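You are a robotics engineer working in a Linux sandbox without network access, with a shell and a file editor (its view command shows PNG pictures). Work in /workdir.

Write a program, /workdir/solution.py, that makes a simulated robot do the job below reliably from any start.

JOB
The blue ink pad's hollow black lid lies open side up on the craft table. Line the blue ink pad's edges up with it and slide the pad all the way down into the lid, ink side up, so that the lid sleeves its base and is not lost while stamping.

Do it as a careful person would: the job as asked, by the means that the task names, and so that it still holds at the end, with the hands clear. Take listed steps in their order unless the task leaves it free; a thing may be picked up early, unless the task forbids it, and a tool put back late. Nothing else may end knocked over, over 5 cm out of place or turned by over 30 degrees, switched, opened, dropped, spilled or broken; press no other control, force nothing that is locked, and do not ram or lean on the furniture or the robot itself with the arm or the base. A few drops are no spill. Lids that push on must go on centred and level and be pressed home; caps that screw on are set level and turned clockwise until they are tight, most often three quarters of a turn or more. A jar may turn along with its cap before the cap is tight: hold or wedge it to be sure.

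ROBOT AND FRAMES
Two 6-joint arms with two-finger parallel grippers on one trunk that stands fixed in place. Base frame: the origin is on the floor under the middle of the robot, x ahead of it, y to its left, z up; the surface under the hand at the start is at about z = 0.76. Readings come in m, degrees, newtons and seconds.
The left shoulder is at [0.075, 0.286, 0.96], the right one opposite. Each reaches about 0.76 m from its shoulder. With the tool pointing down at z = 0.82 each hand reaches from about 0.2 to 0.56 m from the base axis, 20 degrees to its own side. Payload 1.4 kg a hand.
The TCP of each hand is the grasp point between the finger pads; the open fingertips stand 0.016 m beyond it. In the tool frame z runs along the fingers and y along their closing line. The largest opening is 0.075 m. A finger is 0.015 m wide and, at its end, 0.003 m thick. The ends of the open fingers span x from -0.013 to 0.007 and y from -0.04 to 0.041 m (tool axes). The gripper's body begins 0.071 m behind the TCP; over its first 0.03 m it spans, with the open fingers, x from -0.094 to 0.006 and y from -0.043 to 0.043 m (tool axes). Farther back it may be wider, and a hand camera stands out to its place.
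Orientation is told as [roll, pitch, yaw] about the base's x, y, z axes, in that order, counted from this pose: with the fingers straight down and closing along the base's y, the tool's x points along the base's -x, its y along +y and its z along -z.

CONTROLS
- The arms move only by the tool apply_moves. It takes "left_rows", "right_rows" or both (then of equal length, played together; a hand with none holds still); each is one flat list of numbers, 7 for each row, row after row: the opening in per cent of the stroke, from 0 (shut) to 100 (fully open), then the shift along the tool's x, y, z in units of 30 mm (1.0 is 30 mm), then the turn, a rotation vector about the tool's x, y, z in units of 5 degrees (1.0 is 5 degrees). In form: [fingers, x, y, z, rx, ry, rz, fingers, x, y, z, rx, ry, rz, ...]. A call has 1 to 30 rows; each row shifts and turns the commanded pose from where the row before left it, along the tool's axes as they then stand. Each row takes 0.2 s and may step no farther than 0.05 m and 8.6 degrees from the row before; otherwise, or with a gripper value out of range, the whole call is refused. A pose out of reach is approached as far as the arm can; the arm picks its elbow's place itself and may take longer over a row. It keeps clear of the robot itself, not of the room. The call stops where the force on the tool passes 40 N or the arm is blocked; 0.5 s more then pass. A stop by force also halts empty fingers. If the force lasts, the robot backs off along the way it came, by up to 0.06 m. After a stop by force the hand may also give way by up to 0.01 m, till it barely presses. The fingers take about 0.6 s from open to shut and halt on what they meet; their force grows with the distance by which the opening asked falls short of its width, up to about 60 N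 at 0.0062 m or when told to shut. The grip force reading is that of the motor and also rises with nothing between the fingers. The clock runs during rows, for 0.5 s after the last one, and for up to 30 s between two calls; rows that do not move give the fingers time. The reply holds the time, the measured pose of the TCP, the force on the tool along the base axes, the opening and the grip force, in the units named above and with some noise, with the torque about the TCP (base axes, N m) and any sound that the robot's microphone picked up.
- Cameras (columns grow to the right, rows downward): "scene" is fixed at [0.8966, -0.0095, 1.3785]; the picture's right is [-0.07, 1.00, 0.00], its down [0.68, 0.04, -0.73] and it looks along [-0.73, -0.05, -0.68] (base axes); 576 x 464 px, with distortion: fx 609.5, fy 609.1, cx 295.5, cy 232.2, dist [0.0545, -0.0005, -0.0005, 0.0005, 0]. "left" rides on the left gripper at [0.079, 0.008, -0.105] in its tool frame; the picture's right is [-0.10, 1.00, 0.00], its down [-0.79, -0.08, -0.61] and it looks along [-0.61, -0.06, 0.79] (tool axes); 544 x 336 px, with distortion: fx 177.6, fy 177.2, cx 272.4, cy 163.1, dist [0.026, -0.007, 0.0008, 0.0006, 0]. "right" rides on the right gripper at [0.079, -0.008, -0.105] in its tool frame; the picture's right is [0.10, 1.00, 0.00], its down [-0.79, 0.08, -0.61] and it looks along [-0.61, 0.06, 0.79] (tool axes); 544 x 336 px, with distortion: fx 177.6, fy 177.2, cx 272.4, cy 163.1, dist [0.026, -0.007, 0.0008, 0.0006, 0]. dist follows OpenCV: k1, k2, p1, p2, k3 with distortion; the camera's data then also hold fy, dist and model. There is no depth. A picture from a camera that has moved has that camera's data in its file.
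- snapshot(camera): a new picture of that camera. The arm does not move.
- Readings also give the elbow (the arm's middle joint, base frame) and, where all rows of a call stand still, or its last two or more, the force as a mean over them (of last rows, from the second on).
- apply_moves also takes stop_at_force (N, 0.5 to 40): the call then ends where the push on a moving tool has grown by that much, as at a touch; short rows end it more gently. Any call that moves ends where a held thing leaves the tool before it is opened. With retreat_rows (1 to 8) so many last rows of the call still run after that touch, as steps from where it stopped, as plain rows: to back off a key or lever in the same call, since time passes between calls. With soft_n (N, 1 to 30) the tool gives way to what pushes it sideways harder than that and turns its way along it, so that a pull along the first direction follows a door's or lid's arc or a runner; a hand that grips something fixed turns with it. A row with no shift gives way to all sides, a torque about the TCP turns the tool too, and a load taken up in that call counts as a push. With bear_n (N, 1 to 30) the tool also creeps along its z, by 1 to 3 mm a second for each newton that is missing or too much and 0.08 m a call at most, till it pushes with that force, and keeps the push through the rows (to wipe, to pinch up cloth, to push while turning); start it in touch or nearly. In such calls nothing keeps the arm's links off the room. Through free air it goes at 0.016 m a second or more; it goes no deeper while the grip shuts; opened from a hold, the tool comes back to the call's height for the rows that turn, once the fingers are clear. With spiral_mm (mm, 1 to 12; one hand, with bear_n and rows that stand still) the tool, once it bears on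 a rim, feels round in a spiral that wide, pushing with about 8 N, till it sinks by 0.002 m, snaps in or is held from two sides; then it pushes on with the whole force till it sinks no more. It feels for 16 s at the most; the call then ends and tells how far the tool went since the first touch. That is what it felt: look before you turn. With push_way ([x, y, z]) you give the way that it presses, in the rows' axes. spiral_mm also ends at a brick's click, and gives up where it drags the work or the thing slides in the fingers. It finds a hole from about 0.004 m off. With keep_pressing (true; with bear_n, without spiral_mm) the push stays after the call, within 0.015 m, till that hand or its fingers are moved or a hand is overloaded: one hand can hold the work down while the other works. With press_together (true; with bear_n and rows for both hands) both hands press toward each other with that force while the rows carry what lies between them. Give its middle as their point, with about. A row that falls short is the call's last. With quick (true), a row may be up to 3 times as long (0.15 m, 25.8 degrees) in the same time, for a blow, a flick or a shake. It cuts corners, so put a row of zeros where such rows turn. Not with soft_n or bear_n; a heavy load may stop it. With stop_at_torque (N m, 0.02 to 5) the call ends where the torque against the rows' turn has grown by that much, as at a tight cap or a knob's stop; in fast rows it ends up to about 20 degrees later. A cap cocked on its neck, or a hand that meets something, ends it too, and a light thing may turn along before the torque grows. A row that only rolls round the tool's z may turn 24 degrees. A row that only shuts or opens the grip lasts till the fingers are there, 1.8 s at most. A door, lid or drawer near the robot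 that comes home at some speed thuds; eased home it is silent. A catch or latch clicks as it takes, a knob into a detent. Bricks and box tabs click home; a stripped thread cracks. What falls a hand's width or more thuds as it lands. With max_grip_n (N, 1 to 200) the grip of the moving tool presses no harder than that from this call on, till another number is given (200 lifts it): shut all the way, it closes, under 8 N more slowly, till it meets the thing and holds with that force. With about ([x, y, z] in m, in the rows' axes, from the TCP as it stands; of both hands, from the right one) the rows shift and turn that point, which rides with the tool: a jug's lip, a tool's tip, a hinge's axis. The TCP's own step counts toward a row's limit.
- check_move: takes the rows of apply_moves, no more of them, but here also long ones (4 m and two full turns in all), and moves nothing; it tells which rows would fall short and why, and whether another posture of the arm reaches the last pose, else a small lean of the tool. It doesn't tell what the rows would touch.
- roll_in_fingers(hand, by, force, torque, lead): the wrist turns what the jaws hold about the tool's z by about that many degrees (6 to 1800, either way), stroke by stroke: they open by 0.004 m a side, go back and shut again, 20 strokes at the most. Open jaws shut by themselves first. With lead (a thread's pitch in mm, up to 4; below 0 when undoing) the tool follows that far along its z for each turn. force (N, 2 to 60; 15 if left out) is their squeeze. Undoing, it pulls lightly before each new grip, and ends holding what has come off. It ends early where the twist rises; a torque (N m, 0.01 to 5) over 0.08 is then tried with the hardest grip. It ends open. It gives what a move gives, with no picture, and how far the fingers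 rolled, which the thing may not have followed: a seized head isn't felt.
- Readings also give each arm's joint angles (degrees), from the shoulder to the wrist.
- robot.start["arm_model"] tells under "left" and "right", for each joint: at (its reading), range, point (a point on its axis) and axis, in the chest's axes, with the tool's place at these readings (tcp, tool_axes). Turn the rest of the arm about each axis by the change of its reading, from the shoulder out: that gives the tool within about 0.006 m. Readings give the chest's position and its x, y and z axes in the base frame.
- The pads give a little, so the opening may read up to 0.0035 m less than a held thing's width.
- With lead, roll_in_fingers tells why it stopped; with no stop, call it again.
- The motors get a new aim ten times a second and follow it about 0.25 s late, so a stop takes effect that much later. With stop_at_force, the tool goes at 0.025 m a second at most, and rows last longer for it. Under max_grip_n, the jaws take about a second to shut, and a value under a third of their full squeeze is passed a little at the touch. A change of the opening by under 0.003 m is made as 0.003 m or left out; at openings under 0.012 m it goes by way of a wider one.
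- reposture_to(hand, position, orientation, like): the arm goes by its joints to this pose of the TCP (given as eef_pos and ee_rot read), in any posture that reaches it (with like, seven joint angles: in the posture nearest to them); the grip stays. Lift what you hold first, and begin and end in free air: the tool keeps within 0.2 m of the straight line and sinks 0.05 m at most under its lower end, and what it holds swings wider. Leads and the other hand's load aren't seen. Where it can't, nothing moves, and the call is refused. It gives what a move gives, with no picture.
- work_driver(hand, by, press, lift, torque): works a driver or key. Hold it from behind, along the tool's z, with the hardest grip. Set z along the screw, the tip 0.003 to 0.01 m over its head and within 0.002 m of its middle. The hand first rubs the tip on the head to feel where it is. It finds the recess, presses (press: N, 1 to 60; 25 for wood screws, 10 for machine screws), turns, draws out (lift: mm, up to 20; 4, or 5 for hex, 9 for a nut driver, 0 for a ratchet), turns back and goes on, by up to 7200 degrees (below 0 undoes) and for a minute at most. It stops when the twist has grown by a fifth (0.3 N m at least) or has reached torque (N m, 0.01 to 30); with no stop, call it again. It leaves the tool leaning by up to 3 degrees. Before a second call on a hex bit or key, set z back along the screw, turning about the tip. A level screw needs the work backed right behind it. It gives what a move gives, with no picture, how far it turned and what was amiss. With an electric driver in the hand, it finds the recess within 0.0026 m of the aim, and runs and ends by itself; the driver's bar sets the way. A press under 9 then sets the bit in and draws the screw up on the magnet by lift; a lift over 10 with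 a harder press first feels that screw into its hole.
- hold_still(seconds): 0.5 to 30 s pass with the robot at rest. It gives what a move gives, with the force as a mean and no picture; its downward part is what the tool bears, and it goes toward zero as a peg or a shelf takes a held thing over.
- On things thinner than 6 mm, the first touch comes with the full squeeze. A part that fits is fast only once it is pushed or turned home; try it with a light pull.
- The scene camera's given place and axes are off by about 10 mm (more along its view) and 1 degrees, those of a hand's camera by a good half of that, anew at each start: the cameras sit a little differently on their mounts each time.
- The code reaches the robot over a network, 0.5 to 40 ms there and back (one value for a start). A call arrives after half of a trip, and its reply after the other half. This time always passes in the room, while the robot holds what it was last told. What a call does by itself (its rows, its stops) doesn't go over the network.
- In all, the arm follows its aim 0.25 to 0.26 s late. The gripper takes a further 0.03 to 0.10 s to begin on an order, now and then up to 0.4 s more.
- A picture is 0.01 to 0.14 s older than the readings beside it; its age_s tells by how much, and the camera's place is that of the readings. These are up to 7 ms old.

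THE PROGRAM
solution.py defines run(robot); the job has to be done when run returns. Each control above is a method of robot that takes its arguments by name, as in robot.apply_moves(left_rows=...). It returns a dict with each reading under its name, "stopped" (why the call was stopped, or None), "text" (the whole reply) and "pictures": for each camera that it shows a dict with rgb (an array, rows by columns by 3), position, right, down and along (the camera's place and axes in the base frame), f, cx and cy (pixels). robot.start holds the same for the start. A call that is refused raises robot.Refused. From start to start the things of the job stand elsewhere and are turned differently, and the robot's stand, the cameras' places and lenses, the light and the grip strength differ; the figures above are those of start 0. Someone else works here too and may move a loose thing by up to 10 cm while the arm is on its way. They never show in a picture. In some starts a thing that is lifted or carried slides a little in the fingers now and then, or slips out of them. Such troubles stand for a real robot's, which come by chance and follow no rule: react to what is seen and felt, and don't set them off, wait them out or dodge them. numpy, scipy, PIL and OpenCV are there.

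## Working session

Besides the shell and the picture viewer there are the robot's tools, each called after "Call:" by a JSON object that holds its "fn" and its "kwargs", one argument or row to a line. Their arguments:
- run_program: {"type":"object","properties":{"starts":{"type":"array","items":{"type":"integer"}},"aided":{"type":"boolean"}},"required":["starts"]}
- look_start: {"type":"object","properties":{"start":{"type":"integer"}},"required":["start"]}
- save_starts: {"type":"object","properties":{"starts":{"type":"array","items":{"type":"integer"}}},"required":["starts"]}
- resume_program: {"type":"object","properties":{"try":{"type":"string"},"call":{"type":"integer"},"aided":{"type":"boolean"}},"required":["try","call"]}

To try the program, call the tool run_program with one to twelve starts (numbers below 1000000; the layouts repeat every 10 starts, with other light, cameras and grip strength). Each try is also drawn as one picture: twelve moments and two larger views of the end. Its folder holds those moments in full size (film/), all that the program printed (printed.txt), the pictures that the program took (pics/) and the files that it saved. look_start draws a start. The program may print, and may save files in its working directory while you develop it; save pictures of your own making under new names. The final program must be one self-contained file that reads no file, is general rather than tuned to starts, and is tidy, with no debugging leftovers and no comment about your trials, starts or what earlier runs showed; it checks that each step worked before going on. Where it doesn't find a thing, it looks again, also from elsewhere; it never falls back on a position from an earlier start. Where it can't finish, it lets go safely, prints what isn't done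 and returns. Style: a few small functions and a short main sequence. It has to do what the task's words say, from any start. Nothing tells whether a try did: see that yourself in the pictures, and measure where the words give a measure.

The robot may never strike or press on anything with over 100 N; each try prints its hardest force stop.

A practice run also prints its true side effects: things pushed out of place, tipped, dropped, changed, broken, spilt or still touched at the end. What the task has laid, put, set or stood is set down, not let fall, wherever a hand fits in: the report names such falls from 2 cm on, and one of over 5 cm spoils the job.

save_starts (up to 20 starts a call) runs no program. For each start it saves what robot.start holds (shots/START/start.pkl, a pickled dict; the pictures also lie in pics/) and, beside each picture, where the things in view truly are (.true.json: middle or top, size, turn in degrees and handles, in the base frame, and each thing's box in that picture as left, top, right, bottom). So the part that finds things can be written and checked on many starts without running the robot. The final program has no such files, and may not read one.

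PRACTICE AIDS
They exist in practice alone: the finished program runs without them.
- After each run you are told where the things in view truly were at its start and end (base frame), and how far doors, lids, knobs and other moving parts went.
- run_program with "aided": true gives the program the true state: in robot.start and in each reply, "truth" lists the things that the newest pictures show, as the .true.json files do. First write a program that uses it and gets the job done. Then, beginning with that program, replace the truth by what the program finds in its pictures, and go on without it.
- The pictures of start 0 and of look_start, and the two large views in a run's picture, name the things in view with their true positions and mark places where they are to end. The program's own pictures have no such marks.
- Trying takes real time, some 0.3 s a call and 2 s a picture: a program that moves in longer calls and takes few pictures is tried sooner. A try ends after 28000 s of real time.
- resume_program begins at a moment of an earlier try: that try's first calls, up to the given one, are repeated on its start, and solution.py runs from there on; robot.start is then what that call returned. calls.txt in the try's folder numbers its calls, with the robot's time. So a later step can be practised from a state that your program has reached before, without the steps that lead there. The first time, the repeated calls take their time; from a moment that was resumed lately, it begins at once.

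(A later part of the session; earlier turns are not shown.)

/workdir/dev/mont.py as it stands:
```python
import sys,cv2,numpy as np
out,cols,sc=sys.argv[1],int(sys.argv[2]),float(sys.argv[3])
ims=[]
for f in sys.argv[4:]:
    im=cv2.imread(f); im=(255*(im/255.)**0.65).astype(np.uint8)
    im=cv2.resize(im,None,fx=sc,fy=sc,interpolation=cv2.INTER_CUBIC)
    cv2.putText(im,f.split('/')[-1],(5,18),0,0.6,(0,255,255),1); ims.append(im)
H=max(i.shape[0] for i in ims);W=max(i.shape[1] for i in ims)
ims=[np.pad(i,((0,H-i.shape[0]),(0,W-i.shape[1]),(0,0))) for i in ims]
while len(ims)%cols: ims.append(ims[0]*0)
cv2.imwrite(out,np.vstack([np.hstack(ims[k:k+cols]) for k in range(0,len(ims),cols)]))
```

```bash
cd /workdir && cat dev/lib0.py && cat dev/kin.py && cat dev/t5.py && cat solution.py | tail -60
```

```text
import numpy as np, pickle, cv2
from scipy.spatial.transform import Rotation as Rot
R0=np.diag([-1.,1,-1])
def rot(v): return Rot.from_rotvec(v).as_matrix()
def rvec(R): return Rot.from_matrix(R).as_rotvec()
def down(yaw,tilt=0): return rot([0,0,np.radians(yaw)])@R0@rot([0,np.radians(tilt),0])
LOG=[]
class Arm:
    def __init__(s,robot,side):
        s.robot,s.side=robot,side; s.read(robot.start); s.p,s.R=s.mp.copy(),s.mR.copy(); s.grip=100
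    def read(s,r):
        s.r=r; s.mp=np.array(r[s.side+'_eef_pos']); s.mR=Rot.from_euler('xyz',r[s.side+'_ee_rot'],degrees=True).as_matrix()@R0
    def go(s,p,R,step=0.03,turn=7,rest=0,tag='',**kw):
        p=np.array(p,float)
        n=int(max(1,np.ceil(np.linalg.norm(p-s.p)/step),np.ceil(np.degrees(np.linalg.norm(rvec(s.R.T@R)))/turn)))
        w=rvec(s.R.T@R)/n; d=(p-s.p)/n; rows=[];Rk=s.R
        for k in range(n):
            rows+=[s.grip,*(Rk.T@d/0.03),*(np.degrees(w)/5)]; Rk=Rk@rot(w)
        rows+=[s.grip,0,0,0,0,0,0]*rest
        r=s.robot.apply_moves(**{s.side+'_rows':[float(x) for x in rows]},**kw)
        s.p,s.R=p,R; s.read(r)
        print(tag,'t',r['time'],'cmd',p.round(4),'err mm',((s.mp-p)*1000).round(1),'deg',np.degrees(rvec(s.mR@R.T)).round(1),'F',r[s.side+'_force'],'w',r[s.side+'_gripper_width'],r[s.side+'_finger_force'],r['stopped'],list(r['pictures']))
        LOG.append(dict(tag=tag,cmd=(p,R),r=r))
        return r
    def snap(s,cam=None,tag=''):
        r=s.robot.snapshot(camera=cam or s.side); LOG.append(dict(tag=tag,cmd=(s.p,s.R),r=r)); return r
def save(): pickle.dump(LOG,open('log.pkl','wb'))
def thing(r,n): return [t for t in r['truth'] if t['name']==n][0]
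J6=[0,1,3,4,5,6]
def fk(m,q):
    R=np.array(m['tool_axes']).T; p=np.array(m['tcp'])
    for j in range(6,-1,-1):
        a=np.array(m['axis'][j])
        if not a.any(): continue
        Q=rot(a/np.linalg.norm(a)*np.radians(q[j]-m['at'][j]))
        c=np.array(m['point'][j]); p=c+Q@(p-c); R=Q@R
    return p+[0,0,0.96],R
def jac(m,q):
    p,R=fk(m,q);J=[]
    for j in J6:
        q2=np.array(q,float);q2[j]+=0.01;p2,R2=fk(m,q2);J.append(np.r_[p2-p,rvec(R2@R.T)]/0.01)
    return np.array(J).T
import numpy as np,pickle
from scipy.spatial.transform import Rotation as Rot
from scipy.optimize import least_squares
R0=np.diag([-1.,1,-1])
def fk(m,q):
    R=np.array(m['tool_axes']).T; p=np.array(m['tcp'])
    for j in range(6,-1,-1):
        a=np.array(m['axis'][j])
        if not a.any(): continue
        Q=Rot.from_rotvec(a/np.linalg.norm(a)*np.radians(q[j]-m['at'][j])).as_matrix()
        c=np.array(m['point'][j]); p=c+Q@(p-c); R=Q@R
    return p+[0,0,0.96],R
def ik(m,p,R):
    idx=[0,1,3,4,5,6]; rg=np.array(m['range'])[idx]
    def f(x):
        q=np.zeros(7);q[idx]=x;pp,RR=fk(m,q)
        return np.r_[pp-p,0.3*Rot.from_matrix(RR@R.T).as_rotvec()]
    best=None
    for j7 in(-80,80):
        x0=np.array([30,50,60,60,90,j7.__float__()])
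        r=least_squares(f,x0,bounds=(rg[:,0],rg[:,1]),x_scale=50)
        if best is None or r.cost<best.cost:best=r
    return best.x,np.linalg.norm(best.fun)
if __name__=='__main__':
    s=pickle.load(open('../shots/0/start.pkl','rb'))
    for lid in [(0.53,-0.021),(0.566,-0.057),(0.53,0.12),(0.53,0.05),(0.495,0.085),(0.636,0.156)]:
        print(lid)
        for h in('left','right'):
            for yaw in(75,-105):
                out=[]
                for t in(-30,-20,-10,0,10,20,30):
                    R=Rot.from_euler('z',yaw,degrees=True).as_matrix()@R0@Rot.from_euler('y',t,degrees=True).as_matrix()
                    q,e=ik(s['arm_model'][h],np.r_[lid,0.785],R)
                    out.append(f'{t}:{e*1000:3.0f}/e{q[2]:3.0f}')
                print('  ',h,yaw,' '.join(out),q.round())
exec(open('p1_vision.py').read())
import pickle,json,time,sys
np.set_printoptions(suppress=True,linewidth=200)
def show(d): return f'{(d[:3]*1000).round(1)} {np.degrees(d[3:]).round(1)}'
for i in range(20):
    s=pickle.load(open(f'../shots/{i}/start.pkl','rb'))
    tr={t['name']:t for t in json.load(open(f'../shots/{i}/pics/000_scene.true.json'))['things']}
    for cam in sys.argv[1:]:
      v=View(s['pictures'][cam]);o=f'{i} {cam}';t0=time.time()
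      if cam!='scene':
          Tt=np.eye(4);Tt[:3,:3]=Rotation.from_euler('xyz',s[cam+'_ee_rot'],degrees=True).as_matrix()@DOWN;Tt[:3,3]=s[cam+'_eef_pos']
          v.hidden=[apply(Tt,c) for c in finger_points(np.vstack([FINGER,FINGER_ROOT]),0.075)+[corners(PALM)]]
      for n,k in(('pad','ink pad'),('lid','ink pad lid')):
        T=search(v,n,spread(20,10,2,10))
        if T is None:o+=f' {n} NONE';continue
        W=pose([*tr[k]['centre'][:2],0.76],[0,0,rad(tr[k]['yaw']+180)])
        o+=f' {n} {show(between(W,T))} '+str(np.round(fit(v,pad_edges if n=="pad" else lid_edges,T,spread(1,1,1,1))[1:],2))
      print(o,round(time.time()-t0,1))
        s.robot,s.side=robot,side; s.read(robot.start); s.p,s.R=s.mp.copy(),s.mR.copy(); s.grip=100
    def read(s,r):
        s.r=r; s.mp=np.array(r[s.side+'_eef_pos']); s.mR=Rot.from_euler('xyz',r[s.side+'_ee_rot'],degrees=True).as_matrix()@R0
    def go(s,p,R,step=0.03,turn=7,rest=0,tag='',**kw):
        p=np.array(p,float)
        n=int(max(1,np.ceil(np.linalg.norm(p-s.p)/step),np.ceil(np.degrees(np.linalg.norm(rvec(s.R.T@R)))/turn)))
        w=rvec(s.R.T@R)/n; d=(p-s.p)/n; rows=[];Rk=s.R
        for k in range(n):
            rows+=[s.grip,*(Rk.T@d/0.03),*(np.degrees(w)/5)]; Rk=Rk@rot(w)
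        rows+=[s.grip,0,0,0,0,0,0]*rest
        r=s.robot.apply_moves(**{s.side+'_rows':[float(x) for x in rows]},**kw)
        s.p,s.R=p,R; s.read(r)
        print(tag,'t',r['time'],'cmd',p.round(4),'err mm',((s.mp-p)*1000).round(1),'deg',np.degrees(rvec(s.mR@R.T)).round(1),'F',r[s.side+'_force'],'w',r[s.side+'_gripper_width'],r[s.side+'_finger_force'],r['stopped'],list(r['pictures']))
        LOG.append(dict(tag=tag,cmd=(p,R),r=r))
        return r
    def snap(s,cam=None,tag=''):
        r=s.robot.snapshot(camera=cam or s.side); LOG.append(dict(tag=tag,cmd=(s.p,s.R),r=r)); return r
def save(): pickle.dump(LOG,open('log.pkl','wb'))
def thing(r,n): return [t for t in r['truth'] if t['name']==n][0]
J6=[0,1,3,4,5,6]
def fk(m,q):
    R=np.array(m['tool_axes']).T; p=np.array(m['tcp'])
    for j in range(6,-1,-1):
        a=np.array(m['axis'][j])
        if not a.any(): continue
        Q=rot(a/np.linalg.norm(a)*np.radians(q[j]-m['at'][j]))
        c=np.array(m['point'][j]); p=c+Q@(p-c); R=Q@R
    return p+[0,0,0.96],R
def jac(m,q):
    p,R=fk(m,q);J=[]
    for j in J6:
        q2=np.array(q,float);q2[j]+=0.01;p2,R2=fk(m,q2);J.append(np.r_[p2-p,rvec(R2@R.T)]/0.01)
    return np.array(J).T
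def run(robot):
    a=Arm(robot,'left');b=Arm(robot,'right')
    b.go([0.28,-0.42,1.0],down(0),tag='park')
    def th(n): return np.array(thing(a.snap('scene'),n)['centre'])
    pad=th('ink pad');lid=th('ink pad lid')
    a.go(pad+[0,0,0.12],down(45),tag='above')
    a.go(pad+[0,0,0.06],down(45),tag='pad')
    for k in range(5):
        r=robot.hold_still(seconds=0.5);a.read(r);print('hold',((a.mp-a.p)*1000).round(1),r['left_joint angles'],r['left_force'])
    for k in range(5):
        a.go(a.p,a.R,tag='zero');print(a.r['left_joint angles'])
    for k in range(6):
        a.go(a.p+[0.0001*(-1)**k,0,0],a.R,tag='tiny');print(a.r['left_joint angles'])
    for k in range(6):
        a.go(a.p+[0.0001*(-1)**k,0,0],a.R,tag='tiny+rest',rest=4);print(a.r['left_joint angles'])
    for k in range(10):
        a.go(a.p+[0,0,-0.001],a.R,tag='z-');print(a.r['left_joint angles'])
    for k in range(4):
        a.go(a.p+[0,0,0.01],a.R,tag='up',step=0.002)
        a.go(a.p+[0,0,-0.01],a.R,tag='down',step=0.001)
    c=np.array([0.50,-0.06,0.76])
    a.go(c+[0,0,0.09],down(45))
    for g in (100,70,40,20,100):
        a.grip=g;a.go(a.p,a.R,rest=4,tag='grip');a.snap(tag='fingers')
    c=np.array([0.40,0.075,0.76])
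    a.go(c+[0,0,0.09],down(45));a.snap(tag='free')
    save()
```

View /workdir/start0/pics/000_scene.png

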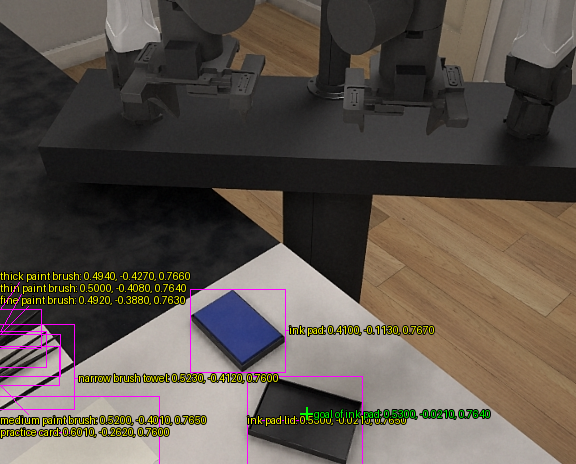

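```bash
cd /workdir && ls runs/003_start6/pics runs/003_start6 && cat runs/003_start6/printed.txt | head -50 && cat shots/0/pics/000_scene.true.json | head -80
```

```text
runs/003_start6:
calls.txt
film
film.png
log.pkl
pics
printed.txt
solution.py

runs/003_start6/pics:
000_left.json
000_left.png
000_right.json
000_right.png
000_scene.json
000_scene.png
002_scene.json
002_scene.png
003_scene.json
003_scene.png
005_left.json
005_left.png
007_left.json
007_left.png
009_left.json
009_left.png
011_left.json
011_left.png
014_left.json
014_left.png
016_left.json
016_left.png
018_left.json
018_left.png
020_left.json
020_left.png
022_left.json
022_left.png
024_left.json
024_left.png
026_left.json
026_left.png
029_left.json
029_left.png
031_left.json
031_left.png
033_left.json
033_left.png
035_left.json
035_left.png
037_left.json
037_left.png
039_left.json
039_left.png
041_left.json
041_left.png
044_left.json
044_left.png
046_left.json
046_left.png
048_left.json
048_left.png
050_left.json
050_left.png
052_left.json
052_left.png
054_left.json
054_left.png
056_left.json
056_left.png
059_left.json
059_left.png
061_left.json
061_left.png
063_left.json
063_left.png
065_left.json
065_left.png
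067_left.json
067_left.png
069_left.json
069_left.png
071_left.json
071_left.png
074_left.json
074_left.png
076_left.json
076_left.png
078_left.json
078_left.png
080_left.json
080_left.png
082_left.json
082_left.png
084_left.json
084_left.png
086_left.json
086_left.png
089_left.json
089_left.png
091_left.json
091_left.png
093_left.json
093_left.png
095_left.json
095_left.png
097_left.json
097_left.png
099_left.json
099_left.png
101_left.json
101_left.png
104_left.json
104_left.png
106_left.json
106_left.png
108_left.json
108_left.png
110_left.json
110_left.png
112_left.json
112_left.png
114_left.json
114_left.png
116_left.json
116_left.png
119_left.json
119_left.png
121_left.json
121_left.png
123_left.json
123_left.png
125_left.json
125_left.png
127_left.json
127_left.png
129_left.json
129_left.png
131_left.json
131_left.png
134_left.json
134_left.png
136_left.json
136_left.png
138_left.json
138_left.png
140_left.json
140_left.png
142_left.json
142_left.png
144_left.json
144_left.png
146_left.json
146_left.png
149_left.json
149_left.png
151_left.json
151_left.png
153_left.json
153_left.png
155_left.json
155_left.png
157_left.json
157_left.png
159_left.json
159_left.png
161_left.json
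161_left.png
164_left.json
164_left.png
166_left.json
166_left.png
168_left.json
168_left.png
170_left.json
170_left.png
172_left.json
172_left.png
174_left.json
174_left.png
176_left.json
176_left.png
179_left.json
179_left.png
181_left.json
181_left.png
183_left.json
183_left.png
185_left.json
185_left.png
187_left.json
187_left.png
188_left.json
188_left.png
190_left.json
190_left.png
193_left.json
193_left.png
195_left.json
195_left.png
197_left.json
197_left.png
199_left.json
199_left.png
202_left.json
202_left.png
205_left.json
205_left.png
208_left.json
208_left.png
210_left.json
210_left.png
212_left.json
212_left.png
214_left.json
214_left.png
217_left.json
217_left.png
park t 0.9 cmd [ 0.28 -0.42  1.  ] err mm [-1.9 -1.3 -4.2] deg [ 0.3  0.9 -0.2] F [0.6, 0.7, -3.5] w 0.0751 0.0 None []
above t 3.3 cmd [ 0.375 -0.007  0.887] err mm [0.5 1.5 1.6] deg [-0.1 -0.2 -0.1] F [-7.0, 7.0, -1.3] w 0.0751 0.1 None []
pad t 4.4 cmd [ 0.375 -0.007  0.827] err mm [ 2.4 -1.1  5.3] deg [-0.3 -0.4 -0.2] F [3.1, -2.5, 1.5] w 0.0751 0.1 None []
    q [38.5, 43.9, 0.0, 77.8, 57.8, 90.1, 83.3] cmd-q [ 0.06  0.27  0.81 -0.57 -0.04  0.27]
j0+1 t 5.1 cmd [ 0.3734 -0.0087  0.827 ] err mm [2.6 0.4 3.5] deg [-0.2 -0.4  0.1] F [0.8, -0.3, 1.5] w 0.0751 0.0 None []
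    q [38.6, 43.9, 0.0, 78.2, 57.5, 90.1, 83.5] cmd-q [ 0.23  0.26  0.39 -0.24 -0.05  0.13]
j0+1 t 5.8 cmd [ 0.3718 -0.0103  0.827 ] err mm [3.  0.7 3.2] deg [-0.3 -0.4  0.2] F [4.2, -2.7, 0.3] w 0.0751 0.0 None []
    q [38.9, 43.9, 0.0, 78.3, 57.4, 90.0, 83.4] cmd-q [ 0.3   0.33  0.19 -0.02 -0.04  0.1 ]
j0+1 t 6.5 cmd [ 0.3702 -0.012   0.827 ] err mm [2.3 1.2 2.5] deg [-0.1 -0.3  0.2] F [3.7, -1.3, 1.8] w 0.0751 0.1 None []
    q [39.2, 43.9, 0.0, 78.5, 57.3, 90.1, 83.5] cmd-q [ 0.29  0.28  0.12 -0.09 -0.06  0.09]
j0+1 t 7.3 cmd [ 0.3685 -0.0136  0.827 ] err mm [2.5 1.8 2. ] deg [-0.1 -0.3  0.2] F [-3.6, 4.6, 0.5] w 0.0751 0.1 None []
    q [39.4, 43.9, 0.0, 78.5, 57.3, 90.0, 83.4] cmd-q [ 0.36  0.31 -0.06  0.05 -0.06  0.16]
j0+1 t 8.0 cmd [ 0.3669 -0.0152  0.827 ] err mm [2.1 1.3 2.3] deg [-0.1 -0.3  0.1] F [-0.9, 1.7, 1.6] w 0.0751 0.0 None []
    q [39.8, 43.9, 0.0, 78.4, 57.3, 90.0, 83.4] cmd-q [ 0.28  0.32  0.01 -0.01 -0.06  0.18]
j0-1 t 8.7 cmd [ 0.3685 -0.0136  0.827 ] err mm [1.1 0.4 2. ] deg [-0.1 -0.3 -0.1] F [-1.0, 1.0, 0.7] w 0.0751 0.0 None []
    q [39.7, 43.9, 0.0, 78.5, 57.3, 90.0, 83.4] cmd-q [ 0.1   0.31 -0.05  0.05 -0.06  0.2 ]
j0-1 t 9.4 cmd [ 0.3702 -0.012   0.827 ] err mm [ 0.3 -0.3  2.4] deg [-0.1 -0.2 -0.3] F [-0.9, 1.6, -0.1] w 0.0751 0.0 None []
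    q [39.5, 43.9, 0.0, 78.5, 57.4, 90.0, 83.3] cmd-q [-0.04  0.24  0.17 -0.2  -0.08  0.26]
j0-1 t 10.1 cmd [ 0.3718 -0.0104  0.827 ] err mm [-0.5 -0.7  2. ] deg [-0.1 -0.2 -0.3] F [-1.8, 0.7, 0.4] w 0.0751 0.0 None []
    q [39.3, 43.9, 0.0, 78.5, 57.4, 90.0, 83.3] cmd-q [-0.15  0.29 -0.02 -0.06 -0.08  0.15]
j0-1 t 10.9 cmd [ 0.3734 -0.0087  0.827 ] err mm [-0.4 -2.1  1.2] deg [-0.3 -0.4 -0.4] F [1.5, -1.4, 0.9] w 0.0751 0.0 None []
    q [39.1, 43.9, 0.0, 78.7, 56.9, 90.1, 83.4] cmd-q [-0.26  0.3  -0.22  0.43 -0.04  0.14]
j0-1 t 11.6 cmd [ 0.3751 -0.0071  0.827 ] err mm [-0.4 -1.   1.4] deg [-0.3 -0.3 -0.3] F [1.5, -1.7, -0.8] w 0.0751 0.0 None []
    q [38.7, 43.9, 0.0, 78.7, 57.0, 90.0, 83.4] cmd-q [-0.12  0.36 -0.3   0.34  0.05  0.18]
j0-1 t 12.3 cmd [ 0.3767 -0.0054  0.827 ] err mm [-0.5 -1.   1.4] deg [-0.3 -0.3 -0.3] F [1.1, -1.9, -0.2] w 0.0751 0.0 None []
    q [38.4, 43.9, 0.0, 78.7, 57.0, 90.0, 83.4] cmd-q [-0.12  0.39 -0.35  0.36  0.05  0.18]
j0-1 t 13.0 cmd [ 0.3783 -0.0038  0.827 ] err mm [-0.2 -0.7  1.5] deg [-0.2 -0.2 -0.3] F [-0.8, 0.3, 0.0] w 0.0751 0.1 None []
    q [38.0, 43.9, 0.0, 78.7, 57.0, 90.0, 83.4] cmd-q [-0.08  0.28 -0.14  0.16  0.04  0.22]
j0+1 t 13.8 cmd [ 0.3767 -0.0055  0.827 ] err mm [0.7 0.3 1.3] deg [-0.2 -0.2 -0. ] F [-2.8, 0.9, 0.5] w 0.0751 0.0 None []
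    q [38.2, 43.9, 0.0, 78.7, 57.1, 90.0, 83.4] cmd-q [ 0.1   0.29 -0.21  0.21  0.03  0.1 ]
j0+1 t 14.5 cmd [ 0.3751 -0.0071  0.827 ] err mm [1.3 0.9 1.3] deg [-0.2 -0.2  0.1] F [-2.9, 3.8, -0.2] w 0.0751 0.0 None []
    q [38.3, 43.9, 0.0, 78.7, 57.1, 90.0, 83.4] cmd-q [ 0.21  0.3  -0.22  0.22  0.04  0.11]
j1+1 t 15.2 cmd [ 0.3746 -0.0067  0.8248] err mm [1.5 0.9 3.2] deg [-0.3 -0.3  0.1] F [-1.2, 2.5, -0.2] w 0.0751 0.0 None []
    q [38.4, 44.0, 0.0, 78.6, 57.2, 90.0, 83.5] cmd-q [ 0.22  0.5  -0.11  0.01  0.01  0.12]
j1+1 t 15.9 cmd [ 0.374  -0.0063  0.8226] err mm [ 2.3 -0.1  5.2] deg [-0.5 -0.6  0.1] F [-0.3, 2.3, 1.4] w 0.0751 0.1 None []
    q [38.4, 44.0, 0.0, 78.7, 57.1, 90.0, 83.5] cmd-q [ 0.18  0.76 -0.09  0.13  0.02  0.08]
j1+1 t 16.6 cmd [ 0.3735 -0.0058  0.8204] err mm [1.3 0.4 3.3] deg [-0.3 -0.4  0.1] F [-1.7, 1.5, 2.1] w 0.0751 0.1 None []
    q [38.4, 44.6, 0.0, 78.7, 57.2, 90.0, 83.5] cmd-q [ 0.17  0.57 -0.23  0.15  0.05  0.07]
j1+1 t 17.4 cmd [ 0.3729 -0.0054  0.8183] err mm [1.7 0.2 4.2] deg [-0.4 -0.4  0.1] F [-2.6, 2.2, 2.1] w 0.0751 0.0 None []
    q [38.4, 44.7, 0.0, 78.7, 57.2, 90.0, 83.5] cmd-q [ 0.17  0.65 -0.12  0.07  0.03  0.07]
j1+1 t 18.1 cmd [ 0.3723 -0.0049  0.8161] err mm [0.9 0.9 2.1] deg [-0.2 -0.1  0.1] F [-4.2, 4.8, 0.0] w 0.0751 0.1 None []
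    q [38.4, 45.4, 0.0, 78.4, 57.5, 89.9, 83.4] cmd-q [ 0.18  0.35 -0.11 -0.05  0.05  0.09]
j1-1 t 18.8 cmd [ 0.3729 -0.0054  0.8183] err mm [0.6 1.2 0.2] deg [-0.   0.   0.1] F [-1.1, 1.5, 0.3] w 0.0751 0.0 None []
    q [38.4, 45.4, 0.0, 78.4, 57.4, 90.0, 83.5] cmd-q [ 0.19  0.09 -0.11  0.    0.06  0.09]
j1-1 t 19.6 cmd [ 0.3735 -0.0059  0.8204] err mm [-0.3  1.4 -1. ] deg [0.2 0.4 0.1] F [-2.6, 3.3, 0.2] w 0.0751 0.0 None []
    q [38.4, 45.4, 0.0, 78.2, 57.7, 90.0, 83.5] cmd-q [ 0.13 -0.22  0.13 -0.32  0.05  0.04]
j1-1 t 20.3 cmd [ 0.3741 -0.0063  0.8226] err mm [-0.1  0.7 -3.9] deg [ 0.2  0.2 -0. ] F [2.8, -2.3, 0.1] w 0.0751 0.1 None []
    q [38.5, 45.4, 0.0, 78.4, 57.1, 90.0, 83.5] cmd-q [ 0.06 -0.5  -0.06  0.25 -0.01  0.06]
j1-1 t 21.0 cmd [ 0.3747 -0.0068  0.8248] err mm [-1.2  1.7 -6.1] deg [ 0.5  0.6 -0. ] F [-2.4, 1.5, -1.0] w 0.0751 0.0 None []
    q [38.5, 45.4, 0.0, 78.4, 57.3, 90.0, 83.5] cmd-q [ 0.07 -0.83 -0.01  0.03 -0.03  0.07]
{"time_s": 0.0, "things": [{"name": "ink pad", "centre": [0.41, -0.113, 0.767], "size": [0.106, 0.068, 0.014], "yaw": -135.0, "tilt": 0, "foot_top_z": [0.76, 0.774], "box": [190, 289, 285, 372]}, {"name": "ink pad lid", "centre": [0.53, -0.021, 0.765], "size": [0.111, 0.073, 0.01], "yaw": -105.0, "tilt": 0, "foot_top_z": [0.76, 0.77], "box": [247, 376, 362, 465]}, {"name": "fine paint brush", "centre": [0.492, -0.388, 0.763], "size": [0.162, 0.004, 0.004], "yaw": -41.0, "tilt": 0, "foot_top_z": [0.76, 0.766], "box": [-3, 334, 60, 376]}, {"name": "practice card", "centre": [0.601, -0.262, 0.76], "size": [0.108, 0.14, 0.0], "yaw": -131.0, "tilt": 0, "foot_top_z": [0.76, 0.76], "box": [-2, 396, 159, 472]}, {"name": "thin paint brush", "centre": [0.5, -0.408, 0.764], "size": [0.182, 0.006, 0.006], "yaw": -38.0, "tilt": 0, "foot_top_z":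 [0.76, 0.768], "box": [-3, 331, 46, 367]}, {"name": "medium paint brush", "centre": [0.52, -0.401, 0.765], "size": [0.2, 0.009, 0.009], "yaw": -45.0, "tilt": 1, "foot_top_z": [0.76, 0.77], "box": [-3, 346, 59, 385]}, {"name": "thick paint brush", "centre": [0.494, -0.427, 0.766], "size": [0.225, 0.011, 0.011], "yaw": -30.0, "tilt": 0, "foot_top_z": [0.76, 0.773], "box": [-3, 309, 41, 348]}, {"name": "narrow brush towel", "centre": [0.523, -0.412, 0.76], "corners": [[0.578, -0.52, 0.762], [0.633, -0.463, 0.761], [0.468, -0.304, 0.76], [0.413, -0.362, 0.76]], "top_z": 0.762, "own_corners": [[0.468, -0.304, 0.76], [0.413, -0.362, 0.76], [0.578, -0.52, 0.762], [0.633, -0.463, 0.761]], "lies_open": 1.0, "box": [-3, 324, 74, 409]}]}
```

```bash
cd /workdir && ls runs/004_start16/pics | head -30; python3 dev/mont.py v.png 2 1.5 runs/003_start6/pics/005_left.png $(ls runs/004_start16/pics/*_left.png | tail -3); cat dev/t4.py; python3 -c "
import pickle
s=pickle.load(open('shots/0/start.pkl','rb'))
print(s.keys()); print(s['arm_model']['left']); print({k:v for k,v in s['pictures']['left'].items() if k!='rgb'})"
```

```text
000_left.json
000_left.png
000_right.json
000_right.png
000_scene.json
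000_scene.png
002_scene.json
002_scene.png
003_scene.json
003_scene.png
057_left.json
057_left.png
060_left.json
060_left.png
062_left.json
062_left.png
064_left.json
064_left.png
067_left.json
067_left.png
069_left.json
069_left.png
from vis import *
import pickle
from lib0 import R0
from scipy.optimize import least_squares
np.set_printoptions(suppress=True,linewidth=200)
def tcp(rr,side): return pose(Rot.from_euler('xyz',rr[side+'_ee_rot'],degrees=True).as_matrix()@R0,rr[side+'_eef_pos'])
groups=[]
for run,sel in(('002_start5',None),('003_start6',[4,6,177,190,192,194]),('004_start16',None)):
    L=pickle.load(open(f'../runs/{run}/log.pkl','rb'));g=[]
    for i,e in enumerate(L):
        if 'left' not in e['r']['pictures'] or (sel and i not in sel):continue
        rr=[x for x in L[:i] if 'left_eef_pos' in x['r']][-1]['r']
        if rr['left_gripper_width']<0.025:continue
        v=View(e['r']['pictures']['left']);g.append((v,rr['left_gripper_width']));C=inv(v.T)@tcp(rr,'left')
    groups.append([g,C,C.copy(),run])
for i in range(20):
    s=pickle.load(open(f'../shots/{i}/start.pkl','rb'))
    for side in('left','right'):
        v=View(s['pictures'][side]);C=inv(v.T)@tcp(s,side)
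        groups.append([[(v,s[side+'_gripper_width'])],C,C.copy(),f'{i}{side}'])
def pts(F,w):
    P=[];D=[]
    for s in(-1,1):
        G=(F+[0,w/2,0])*[1,s,1]
        for k,n in enumerate((14,18,2,7,26)):
            t=(np.arange(n)+1)/(n+1);d=G[k+1]-G[k]
            P.append(G[k]+t[:,None]*d);D.append(np.tile(s*d/np.linalg.norm(d),(n,1)))
    return np.vstack(P),np.vstack(D)
def meas(v,C,F,w,reach):
    P,D=pts(F,w);uv=v.project(app(C,P));t=v.project(app(C,P+1e-4*D))-uv;t/=np.linalg.norm(t,axis=1)[:,None]
    n=-np.c_[t[:,1],-t[:,0]]
    off,g=edges(v.grey,uv,n,reach,1);return g>8,n,uv+off[:,None]*n
def resid(v,C,F,w,m):
    k,n,q=m;return ((v.project(app(C,pts(F,w)[0]))-q)*n).sum(1)[k]
SIG=np.array([.005]*3+[.01]*3)
def prior(C,C0): return diff(inv(C0),inv(C))/SIG
def fitm(g,F,reaches):
    for reach in reaches:
        ms=[meas(v,g[1],F,w,reach) for v,w in g[0]];c=max(.3,reach/6)
        f=lambda x:np.concatenate([resid(v,g[1]@step(x),F,w,m) for (v,w),m in zip(g[0],ms)]+[prior(g[1]@step(x),g[2])*c])
        r=least_squares(f,np.zeros(6),loss='cauchy',f_scale=c,x_scale=1e-3,max_nfev=15);g[1]=g[1]@step(r.x)
    return np.median(abs(r.fun)),len(r.fun)
if __name__=='__main__':
    F=np.array([[-3,22,-25],[0,9,-8],[3,3,16],[3,0,16],[-7,0,16],[-40,1,-20]])/1000.
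    good=groups[:3]
    for outer,reach in enumerate((10,8,6,4,3,2,2,2)):
        if outer==4:
            good=groups[:3]
            for g in groups[3:]:
                r,n=fitm(g,F,(12,10,8,6,4,3,2))
                if r<0.3 and n>90: good.append(g)
            print(len(good))
        ms=[[meas(v,g[1],F,w,reach) for v,w in g[0]] for g in good];c=max(.3,reach/6)
        def f(x):
            FF=F+x[:18].reshape(6,3);o=[x[:18]*50,[(FF[3,2]-.016)*1e4,(FF[2,2]-.016)*1e4,(FF[4,2]-.016)*1e3,(FF[2,0]-FF[3,0])*1e3,x[2]*1e3,x[17]*1e3]]
            for k,(g,mm) in enumerate(zip(good,ms)):
                C=g[1]@step(x[18+6*k:][:6]);o.append(prior(C,g[2])*.3)
                o+=[resid(v,C,FF,w,m) for (v,w),m in zip(g[0],mm)]
            return np.concatenate(o)
        r=least_squares(f,np.zeros(18+6*len(good)),loss='soft_l1' if outer<4 else 'cauchy',f_scale=c,x_scale=1e-3,max_nfev=10)
        F=F+r.x[:18].reshape(6,3)
        for k,g in enumerate(good): g[1]=g[1]@step(r.x[18+6*k:][:6])
        print(outer,np.median(abs(r.fun)),(F*1000).round(1).tolist())
    for g in good: print(g[3],fitm(g,F,(2,)),show(diff(inv(g[2]),inv(g[1]))),show(diff(g[2],g[1])))
    ims=[draw(v,[(v.project(app(g[1],pts(F,w)[0])),(255,0,0))],4)[120*4:220*4,170*4:380*4] for g in good[:6] for v,w in g[0][-2:]][:8]
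    cv2.imwrite('../v.png',np.vstack([np.hstack(ims[k:k+2]) for k in(0,2,4,6)]))
dict_keys(['stopped', 'text', 'time', 'left_eef_pos', 'left_ee_rot', 'left_force', 'left_wrist_torque', 'left_gripper_width', 'left_finger_force', 'left_joint angles', 'left_elbow', 'right_eef_pos', 'right_ee_rot', 'right_force', 'right_wrist_torque', 'right_gripper_width', 'right_finger_force', 'right_joint angles', 'right_elbow', 'chest position', 'chest axes', 'pictures', 'arm_model'])
{'at': [42.93, 14.47, 0.0, 85.73, 79.41, 89.53, 42.73], 'range': [[-148.0, 173.0], [-88.0, 118.0], [0.0, 0.0], [2.0, 175.0], [-88.0, 88.0], [2.0, 178.0], [-118.0, 118.0]], 'point': [[0.06, 0.3, -0.0409], [0.0746, 0.2864, 0.0], [0.0746, 0.2864, 0.0], [0.1229, 0.2414, 0.2556], [0.3072, 0.07, 0.2713], [0.3365, 0.0427, 0.1976], [0.3076, 0.0692, 0.162]], 'axis': [[0.0, 0.0, -1.0], [0.6812, 0.7321, 0.0], [0.0, 0.0, 0.0], [0.6812, 0.7321, 0.0], [0.6812, 0.7321, 0.0], [0.7321, -0.6811, 0.0069], [0.0005, 0.0107, 0.9999]], 'slides': [False, False, False, False, False, False, False], 'tcp': [0.2635, 0.068, 0.031], 'tool_axes': [[-1.0, 0.0036, 0.0004], [0.0036, 0.9999, -0.0107], [-0.0005, -0.0107, -0.9999]]}
{'position': array([0.1839, 0.0767, 1.0953]), 'right': array([ 0.1008,  0.9948, -0.0098]), 'down': array([ 0.7882, -0.0739,  0.611 ]), 'along': array([ 0.6071, -0.0693, -0.7916]), 'f': 177.6, 'cx': 272.4, 'cy': 163.1, 'fy': 177.2, 'dist': array([ 0.026 , -0.007 ,  0.0008,  0.0006,  0.    ]), 'model': 'radial', 'age_s': 0.102}
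```

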